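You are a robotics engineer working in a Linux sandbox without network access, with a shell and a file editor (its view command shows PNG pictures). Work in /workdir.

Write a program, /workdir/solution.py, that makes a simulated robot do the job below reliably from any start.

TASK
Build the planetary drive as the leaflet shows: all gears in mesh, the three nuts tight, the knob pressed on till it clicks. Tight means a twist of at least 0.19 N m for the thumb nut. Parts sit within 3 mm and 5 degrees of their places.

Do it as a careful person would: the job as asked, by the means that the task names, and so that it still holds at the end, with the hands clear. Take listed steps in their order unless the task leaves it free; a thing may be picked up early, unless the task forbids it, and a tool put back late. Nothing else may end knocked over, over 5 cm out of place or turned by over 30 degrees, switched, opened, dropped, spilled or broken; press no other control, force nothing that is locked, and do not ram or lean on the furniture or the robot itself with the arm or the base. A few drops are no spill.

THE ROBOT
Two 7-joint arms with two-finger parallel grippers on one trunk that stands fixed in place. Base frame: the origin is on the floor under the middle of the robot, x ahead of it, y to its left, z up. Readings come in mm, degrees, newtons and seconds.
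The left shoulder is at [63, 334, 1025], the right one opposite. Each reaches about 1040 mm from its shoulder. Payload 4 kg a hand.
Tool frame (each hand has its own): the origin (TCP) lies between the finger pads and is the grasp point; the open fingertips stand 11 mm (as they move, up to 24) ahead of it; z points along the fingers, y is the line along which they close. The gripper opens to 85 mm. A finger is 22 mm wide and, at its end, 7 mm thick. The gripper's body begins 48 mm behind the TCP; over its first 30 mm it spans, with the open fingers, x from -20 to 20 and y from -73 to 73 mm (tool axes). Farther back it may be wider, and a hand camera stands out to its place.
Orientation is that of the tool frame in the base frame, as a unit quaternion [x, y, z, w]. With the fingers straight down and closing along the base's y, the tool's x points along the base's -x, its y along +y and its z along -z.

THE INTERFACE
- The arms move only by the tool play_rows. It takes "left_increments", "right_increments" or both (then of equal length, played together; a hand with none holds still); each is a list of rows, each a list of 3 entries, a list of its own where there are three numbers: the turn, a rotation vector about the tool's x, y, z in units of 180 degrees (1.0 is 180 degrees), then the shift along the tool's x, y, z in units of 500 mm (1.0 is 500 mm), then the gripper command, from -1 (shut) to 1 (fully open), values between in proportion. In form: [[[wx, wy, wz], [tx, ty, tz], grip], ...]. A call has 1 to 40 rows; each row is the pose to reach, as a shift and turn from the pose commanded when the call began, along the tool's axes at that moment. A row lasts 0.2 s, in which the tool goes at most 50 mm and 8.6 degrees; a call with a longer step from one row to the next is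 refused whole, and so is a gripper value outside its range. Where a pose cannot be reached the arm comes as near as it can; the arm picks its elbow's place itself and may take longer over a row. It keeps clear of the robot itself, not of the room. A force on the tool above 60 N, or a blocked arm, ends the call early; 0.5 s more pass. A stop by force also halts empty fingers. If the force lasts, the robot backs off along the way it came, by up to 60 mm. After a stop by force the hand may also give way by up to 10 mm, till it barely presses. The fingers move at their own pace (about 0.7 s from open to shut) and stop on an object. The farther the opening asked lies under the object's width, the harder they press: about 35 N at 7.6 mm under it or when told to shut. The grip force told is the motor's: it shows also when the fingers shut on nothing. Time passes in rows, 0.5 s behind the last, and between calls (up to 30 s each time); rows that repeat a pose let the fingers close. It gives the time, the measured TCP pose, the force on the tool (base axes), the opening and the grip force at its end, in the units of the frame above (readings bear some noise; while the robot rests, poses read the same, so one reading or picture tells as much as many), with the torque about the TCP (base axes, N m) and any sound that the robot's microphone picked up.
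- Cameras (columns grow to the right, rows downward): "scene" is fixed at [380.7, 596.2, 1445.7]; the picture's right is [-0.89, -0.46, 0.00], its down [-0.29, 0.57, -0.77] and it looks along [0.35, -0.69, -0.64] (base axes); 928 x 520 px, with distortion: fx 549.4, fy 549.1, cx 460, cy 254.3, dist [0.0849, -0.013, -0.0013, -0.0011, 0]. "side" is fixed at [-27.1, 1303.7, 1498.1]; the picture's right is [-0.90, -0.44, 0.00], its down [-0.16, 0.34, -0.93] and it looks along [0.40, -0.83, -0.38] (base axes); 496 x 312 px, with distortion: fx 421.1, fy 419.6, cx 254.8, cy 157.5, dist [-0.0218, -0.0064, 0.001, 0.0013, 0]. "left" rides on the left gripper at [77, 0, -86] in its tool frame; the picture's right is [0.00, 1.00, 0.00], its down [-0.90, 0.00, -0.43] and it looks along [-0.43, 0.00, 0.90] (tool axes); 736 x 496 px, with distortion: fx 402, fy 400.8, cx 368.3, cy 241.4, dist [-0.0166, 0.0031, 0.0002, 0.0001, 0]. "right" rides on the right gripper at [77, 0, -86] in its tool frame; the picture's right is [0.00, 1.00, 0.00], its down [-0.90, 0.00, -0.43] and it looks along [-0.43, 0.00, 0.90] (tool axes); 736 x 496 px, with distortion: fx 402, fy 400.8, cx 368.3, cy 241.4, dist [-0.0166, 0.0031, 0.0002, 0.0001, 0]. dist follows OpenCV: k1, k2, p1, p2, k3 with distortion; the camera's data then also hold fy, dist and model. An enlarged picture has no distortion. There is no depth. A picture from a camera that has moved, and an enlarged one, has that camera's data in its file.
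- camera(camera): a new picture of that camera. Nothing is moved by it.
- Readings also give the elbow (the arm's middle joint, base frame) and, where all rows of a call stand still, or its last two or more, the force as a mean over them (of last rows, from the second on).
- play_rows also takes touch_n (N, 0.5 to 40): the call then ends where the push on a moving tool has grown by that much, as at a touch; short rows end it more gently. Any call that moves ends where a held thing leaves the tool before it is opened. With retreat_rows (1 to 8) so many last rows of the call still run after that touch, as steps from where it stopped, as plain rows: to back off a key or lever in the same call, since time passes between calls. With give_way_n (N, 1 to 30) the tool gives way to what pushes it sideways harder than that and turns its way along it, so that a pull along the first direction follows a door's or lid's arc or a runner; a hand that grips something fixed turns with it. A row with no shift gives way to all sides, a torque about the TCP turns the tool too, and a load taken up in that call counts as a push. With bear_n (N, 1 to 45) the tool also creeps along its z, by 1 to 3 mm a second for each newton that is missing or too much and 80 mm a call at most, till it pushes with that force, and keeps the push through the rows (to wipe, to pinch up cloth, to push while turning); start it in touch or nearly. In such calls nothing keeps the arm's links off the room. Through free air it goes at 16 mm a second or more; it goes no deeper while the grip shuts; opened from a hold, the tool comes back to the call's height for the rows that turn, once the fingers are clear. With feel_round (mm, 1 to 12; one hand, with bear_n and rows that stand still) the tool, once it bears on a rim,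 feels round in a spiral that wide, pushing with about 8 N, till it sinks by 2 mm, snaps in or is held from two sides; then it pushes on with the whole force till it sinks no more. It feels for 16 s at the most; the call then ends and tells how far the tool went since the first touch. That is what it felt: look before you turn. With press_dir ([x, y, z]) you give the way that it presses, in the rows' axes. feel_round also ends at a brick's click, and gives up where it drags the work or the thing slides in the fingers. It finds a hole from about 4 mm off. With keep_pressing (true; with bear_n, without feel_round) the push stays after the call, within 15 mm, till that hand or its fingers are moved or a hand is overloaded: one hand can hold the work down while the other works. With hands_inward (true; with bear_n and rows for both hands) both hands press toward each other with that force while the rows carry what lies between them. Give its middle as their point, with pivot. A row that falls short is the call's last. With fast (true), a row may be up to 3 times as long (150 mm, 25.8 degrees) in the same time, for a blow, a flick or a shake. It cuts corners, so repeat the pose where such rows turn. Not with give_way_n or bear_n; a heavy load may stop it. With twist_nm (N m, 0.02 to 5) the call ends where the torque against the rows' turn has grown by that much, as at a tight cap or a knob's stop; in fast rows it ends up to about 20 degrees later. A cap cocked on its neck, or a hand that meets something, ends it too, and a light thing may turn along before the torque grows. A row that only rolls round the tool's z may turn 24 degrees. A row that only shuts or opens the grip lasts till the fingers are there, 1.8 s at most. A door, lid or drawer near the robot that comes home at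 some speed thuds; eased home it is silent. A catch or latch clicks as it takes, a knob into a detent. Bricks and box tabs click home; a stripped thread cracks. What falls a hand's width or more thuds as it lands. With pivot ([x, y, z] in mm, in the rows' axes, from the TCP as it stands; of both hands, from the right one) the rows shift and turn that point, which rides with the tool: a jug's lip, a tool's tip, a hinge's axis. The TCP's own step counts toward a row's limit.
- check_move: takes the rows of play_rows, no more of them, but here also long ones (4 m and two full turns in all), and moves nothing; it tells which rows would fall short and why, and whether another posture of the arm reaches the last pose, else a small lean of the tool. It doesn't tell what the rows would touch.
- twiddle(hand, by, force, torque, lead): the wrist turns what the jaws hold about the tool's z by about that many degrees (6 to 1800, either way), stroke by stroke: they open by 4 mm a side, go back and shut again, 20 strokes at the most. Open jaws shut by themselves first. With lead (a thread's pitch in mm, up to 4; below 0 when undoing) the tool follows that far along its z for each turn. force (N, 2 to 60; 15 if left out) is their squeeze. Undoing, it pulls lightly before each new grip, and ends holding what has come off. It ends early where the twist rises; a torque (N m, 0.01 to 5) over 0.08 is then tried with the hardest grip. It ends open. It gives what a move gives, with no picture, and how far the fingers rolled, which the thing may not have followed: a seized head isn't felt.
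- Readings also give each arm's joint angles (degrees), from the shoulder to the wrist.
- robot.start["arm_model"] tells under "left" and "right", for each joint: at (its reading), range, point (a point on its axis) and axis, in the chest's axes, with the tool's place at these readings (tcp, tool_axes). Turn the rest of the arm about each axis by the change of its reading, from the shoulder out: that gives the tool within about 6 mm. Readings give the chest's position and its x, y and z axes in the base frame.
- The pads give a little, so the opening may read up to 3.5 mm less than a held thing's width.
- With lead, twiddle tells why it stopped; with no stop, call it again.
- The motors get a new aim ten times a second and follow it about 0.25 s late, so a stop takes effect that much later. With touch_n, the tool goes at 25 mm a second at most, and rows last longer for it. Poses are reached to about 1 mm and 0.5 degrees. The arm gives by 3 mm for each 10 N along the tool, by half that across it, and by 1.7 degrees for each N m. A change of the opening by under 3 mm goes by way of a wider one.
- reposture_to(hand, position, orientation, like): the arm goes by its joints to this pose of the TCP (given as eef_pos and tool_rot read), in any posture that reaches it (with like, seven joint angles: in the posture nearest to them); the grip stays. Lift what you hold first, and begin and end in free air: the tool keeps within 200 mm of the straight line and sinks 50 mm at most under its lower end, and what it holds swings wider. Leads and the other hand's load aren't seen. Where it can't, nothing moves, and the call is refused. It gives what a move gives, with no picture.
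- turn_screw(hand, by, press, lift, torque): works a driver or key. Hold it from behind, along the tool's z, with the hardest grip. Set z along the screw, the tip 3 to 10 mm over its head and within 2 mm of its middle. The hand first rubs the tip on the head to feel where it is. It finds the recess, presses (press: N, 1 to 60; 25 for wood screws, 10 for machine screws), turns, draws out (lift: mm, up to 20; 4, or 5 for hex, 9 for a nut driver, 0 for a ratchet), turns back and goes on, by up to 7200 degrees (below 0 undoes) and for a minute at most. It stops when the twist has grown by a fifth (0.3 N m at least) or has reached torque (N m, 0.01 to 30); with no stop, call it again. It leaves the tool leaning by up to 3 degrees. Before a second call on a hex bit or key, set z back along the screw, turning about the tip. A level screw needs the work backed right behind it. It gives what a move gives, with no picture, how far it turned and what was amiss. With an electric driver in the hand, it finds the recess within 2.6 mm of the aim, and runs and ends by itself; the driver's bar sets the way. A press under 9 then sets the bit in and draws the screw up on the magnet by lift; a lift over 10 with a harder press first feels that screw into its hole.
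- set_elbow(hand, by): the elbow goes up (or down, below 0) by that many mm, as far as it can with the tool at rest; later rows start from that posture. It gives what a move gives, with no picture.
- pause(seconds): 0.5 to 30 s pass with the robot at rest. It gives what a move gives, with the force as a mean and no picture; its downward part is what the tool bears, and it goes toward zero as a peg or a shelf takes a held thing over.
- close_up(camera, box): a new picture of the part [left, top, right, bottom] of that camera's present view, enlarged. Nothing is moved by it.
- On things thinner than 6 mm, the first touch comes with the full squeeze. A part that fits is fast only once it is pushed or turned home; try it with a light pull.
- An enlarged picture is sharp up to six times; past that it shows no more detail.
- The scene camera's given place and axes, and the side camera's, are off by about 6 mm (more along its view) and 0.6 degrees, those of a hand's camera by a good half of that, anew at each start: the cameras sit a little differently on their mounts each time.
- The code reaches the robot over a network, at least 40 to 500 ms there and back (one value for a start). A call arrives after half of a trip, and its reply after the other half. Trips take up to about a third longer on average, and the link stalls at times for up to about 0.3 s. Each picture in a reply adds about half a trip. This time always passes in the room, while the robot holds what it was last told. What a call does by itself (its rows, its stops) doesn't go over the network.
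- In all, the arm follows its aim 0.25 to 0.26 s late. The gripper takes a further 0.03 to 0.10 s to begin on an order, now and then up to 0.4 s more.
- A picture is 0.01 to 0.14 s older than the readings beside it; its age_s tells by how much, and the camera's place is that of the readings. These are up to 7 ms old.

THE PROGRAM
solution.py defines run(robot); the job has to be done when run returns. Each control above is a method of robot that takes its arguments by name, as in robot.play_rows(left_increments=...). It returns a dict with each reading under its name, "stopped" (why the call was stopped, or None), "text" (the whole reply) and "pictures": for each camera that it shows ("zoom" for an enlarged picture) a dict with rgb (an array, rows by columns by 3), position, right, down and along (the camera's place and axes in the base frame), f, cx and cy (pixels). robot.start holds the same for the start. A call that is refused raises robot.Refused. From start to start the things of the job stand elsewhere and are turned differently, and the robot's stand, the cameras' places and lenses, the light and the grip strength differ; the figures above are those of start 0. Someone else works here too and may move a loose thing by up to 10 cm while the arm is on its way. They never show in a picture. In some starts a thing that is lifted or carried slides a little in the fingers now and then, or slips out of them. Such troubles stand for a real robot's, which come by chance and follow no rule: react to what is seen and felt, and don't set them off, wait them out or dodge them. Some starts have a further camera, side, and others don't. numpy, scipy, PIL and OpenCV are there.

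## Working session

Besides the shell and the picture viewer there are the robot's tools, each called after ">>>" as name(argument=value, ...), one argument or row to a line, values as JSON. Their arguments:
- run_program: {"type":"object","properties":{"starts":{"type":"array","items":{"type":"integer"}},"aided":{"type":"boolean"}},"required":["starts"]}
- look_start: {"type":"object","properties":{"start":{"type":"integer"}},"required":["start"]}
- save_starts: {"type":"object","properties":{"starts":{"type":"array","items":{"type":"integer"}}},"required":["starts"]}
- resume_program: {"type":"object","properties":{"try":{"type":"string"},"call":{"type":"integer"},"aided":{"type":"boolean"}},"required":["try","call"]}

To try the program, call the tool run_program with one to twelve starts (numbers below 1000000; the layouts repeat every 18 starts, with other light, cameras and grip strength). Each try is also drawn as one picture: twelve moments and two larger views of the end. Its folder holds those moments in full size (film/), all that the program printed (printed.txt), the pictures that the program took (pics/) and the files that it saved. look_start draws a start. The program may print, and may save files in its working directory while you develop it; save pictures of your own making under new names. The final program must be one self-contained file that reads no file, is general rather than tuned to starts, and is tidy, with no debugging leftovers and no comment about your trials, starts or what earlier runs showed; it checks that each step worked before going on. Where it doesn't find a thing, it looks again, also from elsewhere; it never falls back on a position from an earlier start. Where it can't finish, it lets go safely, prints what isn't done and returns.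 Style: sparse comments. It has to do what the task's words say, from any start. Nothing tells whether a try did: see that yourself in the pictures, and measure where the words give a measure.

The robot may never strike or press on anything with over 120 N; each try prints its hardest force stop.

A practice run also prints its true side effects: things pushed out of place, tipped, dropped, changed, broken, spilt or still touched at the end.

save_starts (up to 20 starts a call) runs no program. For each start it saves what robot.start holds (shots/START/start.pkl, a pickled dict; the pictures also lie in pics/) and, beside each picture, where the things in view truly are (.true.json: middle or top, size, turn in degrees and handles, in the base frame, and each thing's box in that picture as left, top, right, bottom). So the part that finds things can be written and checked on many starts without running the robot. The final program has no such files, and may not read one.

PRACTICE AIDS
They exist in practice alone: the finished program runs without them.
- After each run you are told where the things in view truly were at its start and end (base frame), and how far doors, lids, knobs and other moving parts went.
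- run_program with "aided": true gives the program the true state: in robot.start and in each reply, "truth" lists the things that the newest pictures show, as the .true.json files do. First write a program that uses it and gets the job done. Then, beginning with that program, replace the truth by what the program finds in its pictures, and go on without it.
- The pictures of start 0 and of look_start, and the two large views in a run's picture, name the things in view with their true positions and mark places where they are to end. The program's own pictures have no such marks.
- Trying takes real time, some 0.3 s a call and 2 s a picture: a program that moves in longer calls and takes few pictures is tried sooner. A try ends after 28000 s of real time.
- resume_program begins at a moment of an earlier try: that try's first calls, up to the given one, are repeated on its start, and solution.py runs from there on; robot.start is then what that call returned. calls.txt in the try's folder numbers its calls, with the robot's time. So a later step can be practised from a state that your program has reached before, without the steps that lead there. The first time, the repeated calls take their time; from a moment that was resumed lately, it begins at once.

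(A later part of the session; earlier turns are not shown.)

```bash
cd /workdir; cut -c1-260 runs/006*/printed.txt
```

```text
left [ 4.82 -0.56 -7.42] [-0.04 -0.06 -0.41] [-0.1   0.17  1.07]
right [-0.72  1.39 -3.92] [-0.07 -0.01 -0.23] [0.03 0.02 0.66]
located right drive base [735.98 -73.61 798.99] 1.2 0.59
located right brass bush [629.6    7.   741.55] -0.0 0.82
grasp 28 1.23 16 150 [-0.69  0.4  29.39] 0.2
 at [-0.42  0.44  0.55]
 width 13.7 33.6 [ 0.31  0.07 -0.16]
 inhand [-0.34  0.19  2.16] [-0.2   2.81 -0.06] 0.89 y 0.1
 inhand [ 0.04 -0.02 -0.08] [ 0.15 -0.    0.03] 0.9 y 0.1
 inhand [-0.04  0.02  0.06] [-0.13  0.01 -0.03] 0.9 y 0.1
 err [-0.18 -0.23 32.77] 0.3 -0.21
 down [ 0.36  0.73 26.42] [-0.1 -1.2  0.7] [-0.01 -0.02  0.  ] ["stopped in row 5 (right hand): the force on the tool changed by as much as was asked; the commanded pose now lies on the row's line, as far along as the tool got"]
 seated [0.73 0.18 1.12] 0.0 0.79 153.7
located right brass bush [ 575.37 -137.4   741.69] -0.0 0.77
grasp 28 1.2 16 45 [ 0.56  0.56 29.39] 0.3
 at [ 1.38  0.3  -0.86]
 width 13.9 33.8 [-0.17 -0.06 -0.18]
 inhand [-1.27  1.09  2.01] [-0.12  2.78 -0.05] 0.89 y 0.11
 inhand [ 0.14 -0.01 -0.16] [ 0.1  -0.06  0.02] 0.89 y 0.12
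 inhand [-0.03 -0.    0.04] [0. 0. 0.] 0.88 y 0.11
 err [ 0.36 -0.78 32.99] 0.31 0.11
 inhand [-0.01 -0.    0.01] [ 0.09 -0.03  0.02] 0.89 y 0.12
 err [-0.14  0.72 32.68] 0.35 0.1
 inhand [-0.02 -0.    0.04] [ 0.05 -0.    0.01] 0.88 y 0.13
 err [-0.46 -0.62 33.15] 0.41 -0.41
 down [-0.69 -0.3  -1.01] [ 0.1 -0.3  0.9] [ 0.01  0.   -0.02] []
 seated [0.3  0.25 1.44] -0.0 0.84 188.8
located right brass bush [705.72  36.18 742.14] -0.0 0.71
grasp 22 1.26 24 -45 [-1.69  1.69 29.23] 0.3
 at [ 0.01  0.26 -0.35]
 width 12.4 29.9 [-0.19 -0.06  0.11]
 inhand [-2.12 -0.08  3.01] [-0.21  2.52 -0.12] 0.85 y 0.1
 inhand [-0.09  0.    0.11] [0.05 0.03 0.02] 0.88 y 0.11
 inhand [ 0.07 -0.01 -0.1 ] [ 0.04 -0.03  0.01] 0.87 y 0.11
 err [-0.   -0.86 32.36] 0.31 0.03
 inhand [ 0.01  0.   -0.02] [ 0.   -0.02 -0.  ] 0.88 y 0.11
 err [-0.48  0.5  33.2 ] 0.44 0.04
 inhand [-0.11 -0.    0.16] [0.01 0.07 0.  ] 0.88 y 0.11
 err [-0.64  0.07 32.57] 0.28 0.0
 down [-0.19  0.29 24.08] [-1.8 -0.2 -0.1] [0.   0.06 0.04] ["stopped in row 6 (right hand): the force on the tool changed by as much as was asked; the commanded pose now lies on the row's line, as far along as the tool got"]
 seated [-0.08 -0.27  0.59] -0.0 0.83 223.1
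located left drive base [735.91 -73.66 797.85] 1.0 0.49
located left planet gear [728.71 269.28 748.89] 18.6 0.62
grasp 28 1.43 24 -107 [ 0.6   0.83 27.14] 0.2
 at [-0.38  0.87 -1.13]
 width 49.7 34.1 [-0.05 -0.06 -0.03]
 inhand [ 0.97  0.22 -0.99] [ 0.09 -0.67  0.33] 0.63 y -0.38
 inhand [-0.09  0.01  0.06] [ 0.06 -0.05 -0.07] 0.67 y -0.37
 inhand [-0.04  0.02  0.07] [-0.05  0.17 -0.06] 0.67 y -0.36
 err [ 0.02  0.89 31.88] 0.26 -0.01
 inhand [ 0.03 -0.01 -0.05] [0.06 0.   0.06] 0.68 y -0.36
 err [-0.66  0.11 32.98] 0.24 -0.05
 inhand [0. 0. 0.] [-0.04 -0.01 -0.01] 0.68 y -0.36
 err [-0.65  0.1  33.08] 0.27 -0.05
 down [-0.54 -0.8   2.32] [-0.7  0.1 -0.3] [ 0.02  0.   -0.01] ["stopped in row 15 (left hand): the force on the tool changed by as much as was asked; the commanded pose now lies on the row's line, as far along as the tool got"]
 seated [-0.36 -0.63  3.  ] -0.2 0.66 278.3
located left planet gear [535.53  44.18 741.49] -0.6 0.64
grasp 28 1.2 16 -163 [-1.64 -0.53 26.14] 0.2
 at [-0.74 -0.33 -0.33]
 width 49.7 34.2 [-0.07 -0.1   0.2 ]
 inhand [ 0.79 -0.58 -0.29] [-0.1  -0.57  0.67] 0.67 y 0.06
 inhand [-0.05 -0.    0.03] [-0.03 -0.08 -0.02] 0.67 y 0.05
 inhand [ 0.   -0.    0.01] [0.01 0.04 0.01] 0.68 y 0.05
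 err [-0.57 -0.3  32.75] 0.22 -0.23
 inhand [ 0.01 -0.    0.  ] [0.03 0.03 0.03] 0.67 y 0.05
 err [-0.05 -1.14 33.55] 0.23 0.25
 inhand [-0.    0.01  0.01] [-0.05  0.04 -0.04] 0.68 y 0.05
 err [-0.07  0.53 31.47] 0.43 -0.23
 down [0.74 0.12 1.97] [-0.1  1.2  0.7] [ 0.02 -0.01 -0.01] ["stopped in row 15 (left hand): the force on the tool changed by as much as was asked; the commanded pose now lies on the row's line, as far along as the tool got"]
 seated [ 0.77 -0.3   2.65] -0.1 0.63 314.6
located left planet gear [559.85 284.76 741.21] -5.6 0.62
grasp 28 1.41 16 24 [ 1.49  0.86 26.14] 0.2
 at [-0.37  0.58  0.14]
 width 49.6 32.2 [-0.05 -0.22  0.15]
 inhand [-0.04 -0.73 -0.65] [-0.16 -1.   -0.15] 0.67 y 0.04
 inhand [ 0.05 -0.04 -0.05] [ 0.3  -0.04  0.17] 0.68 y 0.04
 inhand [ 0.    0.01 -0.03] [ 0.   -0.03  0.01] 0.67 y 0.05
 err [-0.35 -0.13 32.63] 0.33 -0.07
 inhand [-0.   -0.    0.01] [-0.    0.   -0.01] 0.67 y 0.05
 err [ 0.66 -0.51 32.38] 0.27 -0.09
 inhand [-0. -0.  0.] [-0.02 -0.07  0.01] 0.67 y 0.05
 err [-0.15  0.32 33.11] 0.02 0.29
 down [ 0.18 -0.73  2.13] [-0.3 -0.1 -0.7] [0.   0.   0.03] ["stopped in row 15 (left hand): the force on the tool changed by as much as was asked; the commanded pose now lies on the row's line, as far along as the tool got"]
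 seated [ 0.61 -0.97  2.83] -0.2 0.6 355.5
located right sun gear [ 561.49 -267.7   740.55] 19.2 0.61
grasp 28 0.52 24 -101 [ 1.2   2.08 44.24] 0.2
 at [-0.83 -1.   -0.6 ]
 width 10.5 33.6 [-0.06 -0.1   0.23]
 inhand [ 0.56  0.69 -0.28] [-0.31  0.02 -0.46] 0.72 y 0.06
 inhand [ 0.49 -0.33 -0.92] [ 1.05 -0.38  0.68] 0.7 y 0.19
 inhand [-0.03 -0.04  0.  ] [0.03 0.02 0.03] 0.7 y 0.17
 err [ 0.81  0.65 32.81] 0.12 -0.01
 inhand [-0.   -0.   -0.04] [ 0.01 -0.09  0.03] 0.71 y 0.17
 err [-0.01  0.88 31.75] 0.14 -0.04
 inhand [-0.01 -0.02  0.06] [ 0.02  0.09 -0.  ] 0.7 y 0.17
 err [ 0.37 -0.2  33.  ] 0.14 -0.02
 down [-0.25  0.81 16.16] [0.5 0.3 0.6] [ 0.02  0.02 -0.02] ["stopped in row 9 (right hand): the force on the tool changed by as much as was asked; the commanded pose now lies on the row's line, as far along as the tool got"]
 seated [-0.2  -0.3   2.65] -0.4 0.77 399.2
located left ring gear [734.71 138.12 748.94] 4.3 0.76
grasp 56 1.5 16 -146 [-34.49  58.14  29.37] 0.5
 at [0.24 0.46 1.08]
 width 15.3 35.0 [0.05 0.08 0.37]
 inhand [ 0.94 -0.08  0.01] [-0.   -0.18  0.55] 0.84 y -67.83
 inhand [ 0.11  0.09 -0.18] [ 0.1  -0.06  0.24] 0.8 y -67.72
 inhand [ 0.02 -0.01  0.11] [-0.01  0.07  0.01] 0.81 y -67.73
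 err [ 0.62  0.   46.26] 0.05 0.02
 inhand [ 0.    0.03 -0.05] [-0.03 -0.06 -0.03] 0.82 y -67.71
 err [-0.22  0.15 45.88] 0.09 0.02
 down [-1.1  -0.54  0.99] [-0.4  0.5  1.2] [ 0.03  0.04 -0.03] ["stopped in row 20 (left hand): the force on the tool changed by as much as was asked; the commanded pose now lies on the row's line, as far along as the tool got"]
 seated [-1.13 -0.53  1.26] 0.3 0.69 444.8
located right gear cover [ 720.45 -400.18  749.82] 105.3 0.73
grasp 28 1.21 24 -45 [ 2.    1.15 33.33] 0.1
 at [-0.41 -0.1   0.85]
 width 22.2 33.8 [-0.09 -0.02 -0.01]
 inhand [-0.01  0.29 -0.8 ] [ 0.12 -0.57 -0.06] 0.91 y 0.12
 inhand [-0.04  0.02  0.11] [-0.14  0.18 -0.04] 0.92 y 0.13
 inhand [-0.03  0.01 -0.02] [0.03 0.06 0.02] 0.91 y 0.14
 err [-0.09 -0.29 31.36] 0.31 -0.05
 inhand [ 0.01 -0.   -0.  ] [-0.01 -0.05 -0.01] 0.92 y 0.14
 err [-0.32 -0.27 30.75] 0.3 -0.04
 inhand [-0.01 -0.    0.03] [-0.    0.06  0.01] 0.93 y 0.14
 err [-0.32  0.07 31.51] 0.22 -0.09
 down [-0.05 -0.06  1.83] [ 0.5  0.6 -0.2] [0.   0.01 0.03] ["stopped in row 14 (right hand): the force on the tool changed by as much as was asked; the commanded pose now lies on the row's line, as far along as the tool got"]
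 seated [-0.1  -0.28  1.96] -0.1 0.94 486.7
```

```bash
cd /workdir && ls -la . src dev runs && wc -l src/*.py dev/*.py
```

```text
.:
total 88
drwxr-xr-x  9 agent agent  4096 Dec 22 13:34 .
drwxr-xr-x 22 root  root   4096 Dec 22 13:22 ..
drwxr-xr-x  2 agent agent  4096 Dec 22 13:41 dev
drwxr-xr-x  2 agent agent  4096 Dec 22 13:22 pics
drwxr-xr-x  7 agent agent  4096 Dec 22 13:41 runs
drwxr-xr-x 20 agent agent  4096 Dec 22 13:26 shots
-rw-r--r--  1 agent agent 52722 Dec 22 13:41 solution.py
drwxr-xr-x  2 agent agent  4096 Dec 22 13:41 src
drwxr-xr-x  3 agent agent  4096 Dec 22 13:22 start0
drwxr-xr-x  2 agent agent  4096 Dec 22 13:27 tmp

dev:
total 76
drwxr-xr-x 2 agent agent 4096 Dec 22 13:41 .
drwxr-xr-x 9 agent agent 4096 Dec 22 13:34 ..
-rw-r--r-- 1 agent agent 2948 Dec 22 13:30 an1.py
-rw-r--r-- 1 agent agent 1266 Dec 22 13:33 an2.py
-rw-r--r-- 1 agent agent 1145 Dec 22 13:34 an3.py
-rw-r--r-- 1 agent agent 1571 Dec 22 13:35 an4.py
-rw-r--r-- 1 agent agent  590 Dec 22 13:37 an5.py
-rw-r--r-- 1 agent agent 1916 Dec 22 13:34 common.py
-rw-r--r-- 1 agent agent 1881 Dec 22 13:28 e1.py
-rw-r--r-- 1 agent agent 2052 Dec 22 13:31 e2.py
-rw-r--r-- 1 agent agent 2866 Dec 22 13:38 e3.py
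-rw-r--r-- 1 agent agent  679 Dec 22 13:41 e4.py
-rw-r--r-- 1 agent agent 5209 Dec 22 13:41 e4lib.py
-rw-r--r-- 1 agent agent 2751 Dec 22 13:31 kin0.py
-rw-r--r-- 1 agent agent 1057 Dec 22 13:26 layouts.py
-rw-r--r-- 1 agent agent 3110 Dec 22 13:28 lib0.py
-rw-r--r-- 1 agent agent  585 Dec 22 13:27 mont.py
-rw-r--r-- 1 agent agent  204 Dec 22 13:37 truth.py

runs:
total 28
drwxr-xr-x 7 agent agent 4096 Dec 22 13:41 .
drwxr-xr-x 9 agent agent 4096 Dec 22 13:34 ..
drwxr-xr-x 4 agent agent 4096 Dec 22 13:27 002_start0
drwxr-xr-x 4 agent agent 4096 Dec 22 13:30 003_start0
drwxr-xr-x 4 agent agent 4096 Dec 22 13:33 004_start0
drwxr-xr-x 4 agent agent 4096 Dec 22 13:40 005_start1
drwxr-xr-x 4 agent agent 4096 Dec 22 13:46 006_start15

src:
total 76
drwxr-xr-x 2 agent agent  4096 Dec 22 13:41 .
drwxr-xr-x 9 agent agent  4096 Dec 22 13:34 ..
-rw-r--r-- 1 agent agent  2411 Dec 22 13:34 a_geometry.py
-rw-r--r-- 1 agent agent  5815 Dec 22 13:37 b_shapes.py
-rw-r--r-- 1 agent agent  8446 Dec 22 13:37 c_vision.py
-rw-r--r-- 1 agent agent  4219 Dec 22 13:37 d_room.py
-rw-r--r-- 1 agent agent 16910 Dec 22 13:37 e_arm.py
-rw-r--r-- 1 agent agent  4334 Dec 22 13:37 f_survey.py
-rw-r--r-- 1 agent agent  4699 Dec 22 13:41 g_grasp.py
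  101 src/a_geometry.py
  110 src/b_shapes.py
  159 src/c_vision.py
  105 src/d_room.py
  322 src/e_arm.py
   91 src/f_survey.py
   89 src/g_grasp.py
   48 dev/an1.py
   24 dev/an2.py
   11 dev/an3.py
   22 dev/an4.py
    6 dev/an5.py
   31 dev/common.py
   30 dev/e1.py
   29 dev/e2.py
   38 dev/e3.py
   11 dev/e4.py
   65 dev/e4lib.py
   46 dev/kin0.py
   15 dev/layouts.py
   56 dev/lib0.py
   13 dev/mont.py
    5 dev/truth.py
 1427 total
```

```bash
cd /workdir && cat src/a_geometry.py src/b_shapes.py src/c_vision.py
```

```text
"""Builds the planetary drive: bushes, planets, sun, ring, cover, thumb nuts, knob."""
from dataclasses import dataclass, field, replace
from itertools import combinations, product

import cv2
import numpy as np
from scipy.optimize import least_squares
from scipy.spatial.transform import Rotation

# Lengths are in mm, angles in degrees, forces in N.
X, Y, Z = np.eye(3)


class Trouble(Exception):
    """A step did not go as planned."""


def norm(v):
    return np.linalg.norm(v, axis=-1)


def unit(v):
    v = np.asarray(v, float)
    return v / np.maximum(norm(v), 1e-9)[..., None]


def turn(rotvec):
    return Rotation.from_rotvec(np.asarray(rotvec, float), degrees=True).as_matrix()


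def rotvec(R):
    return Rotation.from_matrix(R).as_rotvec(degrees=True)


def wrap(angle, period=360):
    return (angle + period / 2) % period - period / 2


def heading(v):
    return np.degrees(np.arctan2(v[..., 1], v[..., 0]))


def toward(angle):
    a = np.radians(angle)
    return np.stack([np.cos(a), np.sin(a), np.zeros_like(a)], -1)


def angle_between(a, b):
    return np.degrees(np.arctan2(norm(np.cross(a, b)), np.sum(a * b, -1)))


def swing(a, b):
    """The shortest turn from direction a to direction b."""
    axis = np.cross(a, b)
    if norm(axis) < 1e-9:
        axis = np.cross(a, X if abs(a[0]) < 0.9 else Y)
    return turn(unit(axis) * angle_between(a, b))


@dataclass(frozen=True, eq=False)
class Pose:
    p: np.ndarray
    R: np.ndarray = field(default_factory=lambda: np.eye(3))

    def __matmul__(self, other):
        return Pose(self.p + self.R @ other.p, self.R @ other.R)

    def __add__(self, shift):
        return Pose(self.p + shift, self.R)

    def inv(self):
        return Pose(-self.R.T @ self.p, self.R.T)

    def world(self, points):
        return np.asarray(points) @ self.R.T + self.p

    def local(self, points):
        return (np.asarray(points) - self.p) @ self.R

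    def turned(self, R, about):
        return Pose(about + R @ (self.p - about), R @ self.R)

    def levelled(self, height=0):
        return self.turned(swing(self.axis, Z), self.at(height))

    def at(self, height):
        return self.p + height * self.axis

    @property
    def axis(self):
        return self.R[:, 2]

    @property
    def tilt(self):
        return angle_between(self.axis, Z)

    @property
    def yaw(self):
        return heading(self.levelled().R[:, 0])


# ---------------------------------------------------------------- the parts

@dataclass(frozen=True, eq=False)
class Shape:
    """A turned part; z runs up its axis from its foot."""
    name: str
    solids: tuple             # (bore radius, outer radius, bottom, top)
    rims: tuple               # circular edges: (radius, z, fillet)
    walls: tuple = ()         # cylinders seen in outline: (radius, bottom, top)
    teeth: int = 0            # a tooth lies on +x
    flank: tuple = ()         # (radius, half thickness) along a tooth
    trio: "Shape" = None      # repeated at the three studs
    bands: tuple = ()         # where to grip, the first one for mounting: (half width, bottom, top)
    reversible: bool = False  # either face may be up

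    @property
    def radius(self):
        return max(s[1] for s in self.solids)

    @property
    def height(self):
        return max(s[3] for s in self.solids)

    @property
    def period(self):
        return 360 / self.teeth if self.teeth else 120 if self.trio else 0


STUDS = 40.5 * toward(np.array([0., 120, 240]))
STUD_HEIGHT, PLATE_HEIGHT, GEAR_HEIGHT = 30, 57, 15

STUD = Shape("stud", ((0, 3, 0, 30),), ((2.9, 0, 0), (2, 29.7, 0)), ((2.9, 1, 28),))
BASE = Shape("drive base", ((0, 79, -57, 0), (0, 4, 0, 11)), ((79, 0, 0), (3.9, 0, 0), (3.8, 10.3, 0)),
             ((3.9, 1, 9),), trio=STUD)
BUSH = Shape("brass bush", ((3.3, 7, 0, 16),),
             ((6.95, 0.3, 0), (6.95, 15.7, 0), (4, 0, 0), (4, 16, 0)), ((6.9, 1, 15),),
             bands=((7, 0, 16),), reversible=True)
PLANET = Shape("planet gear", ((7.2, 25.2, 0, 15),),
               ((7.2, 0.8, 0), (7.2, 14.2, 0), (8, 0, 0), (8, 15, 0), (18.85, 0, 0), (18.85, 15, 0)),
               teeth=15, flank=((19.3, 2.55), (21.3, 2.5), (23, 1.85), (25, 0.7)),
               bands=((25, 0, 15),), reversible=True)
SUN = Shape("sun gear", ((0, 20.7, 0, 15), (0, 5.2, 15, 34.5), (0, 3.8, 34.5, 43)),
            ((14.4, 0, 0), (14.4, 15, 0), (5.15, 15, 0), (5.2, 34.2, 0), (3.75, 42.4, 0)),
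            ((5.2, 17, 33.5), (3.75, 35.5, 42)),
            teeth=12, flank=((14.8, 2.3), (17, 2.4), (18.5, 1.9), (20.5, 0.8)), bands=((5.2, 16, 34), (20.5, 0, 15)))
RING = Shape("ring gear", ((60.3, 75.6, 0, 15),), ((75.6, 0.3, 0), (75.6, 14.7, 0)),
             teeth=42, flank=((60.6, 1.1), (66.2, 3.9)), bands=((7.6, 0, 15),), reversible=True)
EYE = Shape("eye", (), ((3.9, 4.5, 0), (6, 4.5, 0)))
COVER = Shape("gear cover", ((11, 70, 0, 4.3), (5.8, 10.8, 0, 16.5)),
              ((70, 4.3, 0), (10.8, 4.8, 0), (10.8, 16.1, 0), (5.8, 16.5, 0)), ((10.8, 5.5, 15.5),),
              trio=EYE, bands=((10.8, 4.3, 16.5),))
NUT = Shape("thumb nut", ((3.2, 7.3, 0, 5), (3.2, 12.2, 5, 14)),
            ((7.3, 0, 0), (4, 0, 0), (12.25, 5, 0), (12.2, 14, 0), (4, 14, 0), (3.2, 13.3, 0)),
            ((7.3, 0.5, 4.5), (12.25, 5.5, 13.5)), bands=((12.3, 5, 14),))
KNOB = Shape("hand knob", ((4.2, 12.8, 0, 8), (0, 12.8, 8, 17), (0, 11, 17, 20)),
             ((12.85, 0.3, 0), (4.8, 0, 0), (9.85, 17, 3)), ((12.8, 1, 17),), bands=((12.9, 0, 17),))


def inside(shape, points, skin=0.15):
    r, z = np.hypot(points[..., 0], points[..., 1]), points[..., 2]
    hit = np.zeros(r.shape, bool)
    for bore, outer, bottom, top in shape.solids:
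        hit |= (r > bore + skin if bore else True) & (r < outer - skin) & (z > bottom + skin) & (z < top - skin)
    if shape.teeth:
        radii, halves = np.transpose(shape.flank)
        off = r * np.radians(abs(wrap(heading(points), shape.period)))
        hit &= (r < radii[0] - 0.7) | (r > radii[-1] + 0.7) | (off < np.interp(r, radii, halves) - skin)
    return hit


def outline(shape, eye):
    """Points and tangents of the edges seen from eye, all in the shape's frame."""
    points, tangents = [], []
    for r, z, fillet in shape.rims:
        out = toward(np.linspace(0, 360, int(20 + 12 * r ** 0.5), endpoint=False))
        rim = r * out + z * Z
        if fillet:
            sight = eye - rim
            normal = unit(sight[:, 2:] * out - np.sum(sight * out, 1)[:, None] * Z) * np.sign(sight[:, 2:])
            keep = normal[:, 2] > 0
            points.append((rim + fillet * normal)[keep])
            tangents.append(unit(np.cross(sight, normal))[keep])
        else:
            points.append(rim)
            tangents.append(np.cross(Z, out))
    for (r, bottom, top), side in product(shape.walls, (-1, 1)):
        if norm(eye[:2]) > 1.2 * r:
            out = toward(heading(eye) + side * np.degrees(np.arccos(r / norm(eye[:2]))))
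            heights = np.linspace(bottom, top, int(1.2 * (top - bottom) * norm(unit(eye)[:2])) + 1)
            points.append(r * out + heights[:, None] * Z)
            tangents.append(np.tile(Z, (len(heights), 1)))
    if shape.teeth:
        radii, halves = np.transpose(shape.flank)
        out = toward(np.arange(shape.teeth) * shape.period)
        across = np.cross(Z, out)
        for r, side, z in product(np.linspace(radii[0] + 0.6, radii[-1] - 0.6, 3), (-1, 1), (1.5, 13.5)):
            low, half, high = np.interp([r - 0.5, r, r + 0.5], radii, halves)
            points.append(r * out + side * half * across + z * Z)
            tangents.append(unit(out + side * (high - low) * across))
    labels = np.concatenate([np.full(len(p), i) for i, p in enumerate(points)])
    points, tangents = np.vstack(points), np.vstack(tangents)
    rays = points[:, None] + unit(eye - points)[:, None] * np.geomspace(0.5, 40, 14)[:, None]
    seen = ~inside(shape, rays).any(1)
    points, tangents, labels = points[seen], tangents[seen], labels[seen]
    for stud in STUDS if shape.trio else ():
        p, t, l = outline(shape.trio, eye - stud)
        points, tangents, labels = np.vstack([points, p + stud]), np.vstack([tangents, t]), np.r_[labels, l + 100]
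    return points, tangents, labels


# ---------------------------------------------------------------- pictures

class View:
    """A picture with its camera; mount corrects the camera's given place."""

    def __init__(self, picture, mount=Pose(np.zeros(3)), hidden=None):
        self.rgb = np.ascontiguousarray(picture["rgb"], np.uint8)
        axes = np.array([picture[k] for k in ("right", "down", "along")], float).T
        self.given = Pose(np.array(picture["position"], float), Rotation.from_matrix(axes).as_matrix())
        self.pose = self.given @ mount
        self.focal = np.array([picture["f"], picture.get("fy", picture["f"])])
        self.centre = np.array([picture["cx"], picture["cy"]]) - 0.5
        self.dist = np.array(picture.get("dist", np.zeros(5)), float)
        self.size = np.array(self.rgb.shape[1::-1])
        self.hidden = hidden
        self.layers = {}

    def project(self, points):
        v = self.pose.local(points)
        depth = np.maximum(v[..., 2], 1)
        x, y = np.clip(v[..., 0] / depth, -1.5, 1.5), np.clip(v[..., 1] / depth, -1.5, 1.5)
        k1, k2, p1, p2, k3 = self.dist
        r2 = x * x + y * y
        gain = 1 + r2 * (k1 + r2 * (k2 + r2 * k3))
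        bent = [x * gain + 2 * p1 * x * y + p2 * (r2 + 2 * x * x), y * gain + 2 * p2 * x * y + p1 * (r2 + 2 * y * y)]
        return np.stack(bent, -1) * self.focal + self.centre

    def rays(self, pixels):
        flat = (np.reshape(pixels, (-1, 1, 2)) - self.centre) / self.focal
        flat = cv2.undistortPoints(flat, np.eye(3), self.dist)[:, 0]
        return unit(np.c_[flat, np.ones(len(flat))]) @ self.pose.R.T

    def on_level(self, pixels, z):
        rays = self.rays(pixels)
        return self.pose.p + rays * (z - self.pose.p[2]) / np.minimum(rays[:, 2:], -1e-3)

    def scale(self, point):
        return self.focal[0] / max(self.pose.local(point)[2], 1)

    def sees(self, points, border=3):
        pixels = self.project(points)
        seen = ((pixels > border) & (pixels < self.size - 1 - border)).all(-1)
        return seen & ~self.hidden(self.pose.p, points) if self.hidden else seen

    def box(self, point, radius):
        """The part of the picture to enlarge for a ball of that radius."""
        slant = norm(point - self.pose.p) / max(self.pose.local(point)[2], 1)
        half = self.size / 2 * np.clip(2 * radius * self.scale(point) * slant ** 0.5 / self.size[1], 1 / 6, 0.98)
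        middle = np.clip(self.project(point), half, self.size - half)
        return [int(v) for v in np.r_[middle - half, middle + half].round()]

    def layer(self, blur):
        """The smoothed logarithm of the picture, in which edges don't depend on the light."""
        level = int(np.clip(round(2 * np.log2(max(blur, 1))), 0, 6))
        if level not in self.layers:
            smooth = cv2.GaussianBlur(self.rgb.astype(np.float32), (0, 0), 2 ** (level / 2))
            self.layers[level] = np.log(smooth + np.float32(4 + 0.12 * self.rgb.mean()))
        return self.layers[level]


def sample(image, pixels):
    return cv2.remap(image, np.asarray(pixels, np.float32), None, cv2.INTER_LINEAR, borderMode=cv2.BORDER_REPLICATE)


def match_edges(shape, pose, view, reach):
    """For each edge point in sight: its normal, the way to the picture's edge, and that edge's strength."""
    points, tangents, labels = outline(shape, pose.local(view.pose.p))
    points = pose.world(points)
    seen = view.sees(points)
    points, labels = points[seen], labels[seen]
    normals = unit(np.cross(tangents[seen] @ pose.R.T, view.pose.p - points))
    if not len(points):
        return points, normals, np.zeros(0), np.zeros(0), labels
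    scale = view.scale(pose.p)
    reach = max(reach, 1.5 / scale)
    step = max(reach / 6, 0.6 / scale)
    ticks = np.arange(-14, 15) * step
    pixels = view.project(points)
    across = view.project(points + normals) - pixels
    lines = pixels[:, None] + across[:, None] * ticks[:, None]
    along = (across[:, ::-1] * [1, -1])[:, None] * max(0.25, 1.5 / scale)
    image = view.layer(0.7 * step * scale)
    profile = sum(sample(image, lines + k * along) for k in (-1, 0, 1)) / 3
    change = profile[:, 2:] - profile[:, :-2]
    grey = change.mean(2, keepdims=True)
    slope = norm(grey + 2 * (change - grey))
    before, here, after = slope[:, :-2], slope[:, 1:-1], slope[:, 2:]
    relief = np.maximum(here - np.percentile(slope, 35, axis=1)[:, None], 0) * (here >= before) * (here >= after)
    strength = relief ** 2 / (relief ** 2 + 0.04 ** 2)
    best = (np.sqrt(relief * strength) * np.exp(-0.5 * (ticks[2:-2] / reach) ** 2)).argmax(1)
    a, b, c, strength = (v[np.arange(len(best)), best] for v in (before, here, after, strength))
    ways = ticks[2:-2][best] + step * np.clip(0.5 * (c - a) / np.maximum(2 * b - a - c, 1e-6), -0.5, 0.5)
    return points, normals, ways, strength, labels


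FREE, UPRIGHT, FLAT = (0, 1, 2, 3, 4, 5), (0, 1, 2, 5), (0, 1, 5)


def fit(shape, pose, views, reaches=(2, 1.2, 0.7, 0.4, 0.25, 0.2), free=FREE):
    """Moves pose till the shape's edges lie on those of the views. Gives it and the share of edges found."""
    free, score = list(free), 0
    for reach in reaches:
        found = [match_edges(shape, pose, view, reach) for view in views]
        points, normals, ways, strength, _ = (np.concatenate(column) for column in zip(*found))
        if len(points) < 20:
            return pose, 0
        middle = pose.at(shape.height / 2)
        J = np.c_[normals, np.cross(points - middle, normals) / shape.radius][:, free]
        slack = max(0.5 * reach, 0.7 / max(view.scale(middle) for view in views))
        step = np.zeros(6)
        for spread in (3, 1.5, 1):
            weights = strength / (1 + ((ways - J @ step[free]) / (spread * slack)) ** 2)
            step[free] = np.linalg.solve(J.T * weights @ J + 0.05 * np.eye(len(free)), J.T * weights @ ways)
        pose = pose.turned(turn(np.degrees(step[3:] / shape.radius)), middle) + step[:3]
        score = np.mean(strength * np.exp(-0.5 * ((ways - J @ step[free]) / (2 * slack)) ** 2))
    return pose, score


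def meet(a, rays_a, b, rays_b):
    """Where rays from eyes a and b come nearest: the points, and the misses as angles (radians)."""
    normal = np.cross(rays_a, rays_b)
    square = np.maximum(np.sum(normal ** 2, -1), 1e-9)
    far_a, far_b = (np.sum(np.cross(b - a, rays) * normal, -1) / square for rays in (rays_b, rays_a))
    points = (a + rays_a * far_a[..., None] + b + rays_b * far_b[..., None]) / 2
    return points, normal @ (b - a) / np.sqrt(square) / np.maximum(np.hypot(far_a, far_b), 100)


def solve_mount(views):
    """The camera's true seat, from features that the views share; how unsure it is; the features' places."""
    sift, features = cv2.SIFT_create(1500, contrastThreshold=0.02, enable_precise_upscale=True), []
    for view in views:
        grey = cv2.cvtColor(view.rgb, cv2.COLOR_RGB2GRAY)
        keys, marks = sift.detectAndCompute(cv2.convertScaleAbs(grey, alpha=200 / np.percentile(grey, 95)), None)
        if len(keys) > 20:
            rays = view.rays([key.pt for key in keys])
            seen = view.sees(view.pose.p + 300 * rays)
            features.append((view.given, rays[seen] @ view.pose.R, marks[seen]))

    def crossing(x, a, rays_a, b, rays_b):
        a, b = (given @ Pose(x[:3], turn(x[3:])) for given in (a, b))
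        return meet(a.p, rays_a @ a.R.T, b.p, rays_b @ b.R.T)

    pairs = []
    for (a, rays_a, marks_a), (b, rays_b, marks_b) in combinations(features, 2):
        matches = [(m.queryIdx, m.trainIdx) for m, n in cv2.BFMatcher().knnMatch(marks_a, marks_b, 2)
                   if m.distance < 0.7 * n.distance]
        if len(matches) > 10 and norm(a.p - b.p) > 30:
            i, j = np.transpose(matches)
            sound = abs(crossing(np.zeros(6), a, rays_a[i], b, rays_b[j])[1]) < 0.04
            pairs.append((a, rays_a[i[sound]], b, rays_b[j[sound]]))
    if not pairs:
        raise Trouble("a hand camera shows nothing to calibrate on")
    result = least_squares(lambda x: np.concatenate([crossing(x, *pair)[1] * 1000 for pair in pairs] + [x / 20]),
                           np.zeros(6), loss="cauchy", f_scale=0.8)
    doubt = np.sqrt(np.diag(np.linalg.pinv(result.jac.T @ result.jac))[:3].max()) * 0.7
    points, misses = (np.concatenate(column) for column in zip(*(crossing(result.x, *pair) for pair in pairs)))
    return Pose(result.x[:3], turn(result.x[3:])), doubt, points[abs(misses) < 0.001]
```

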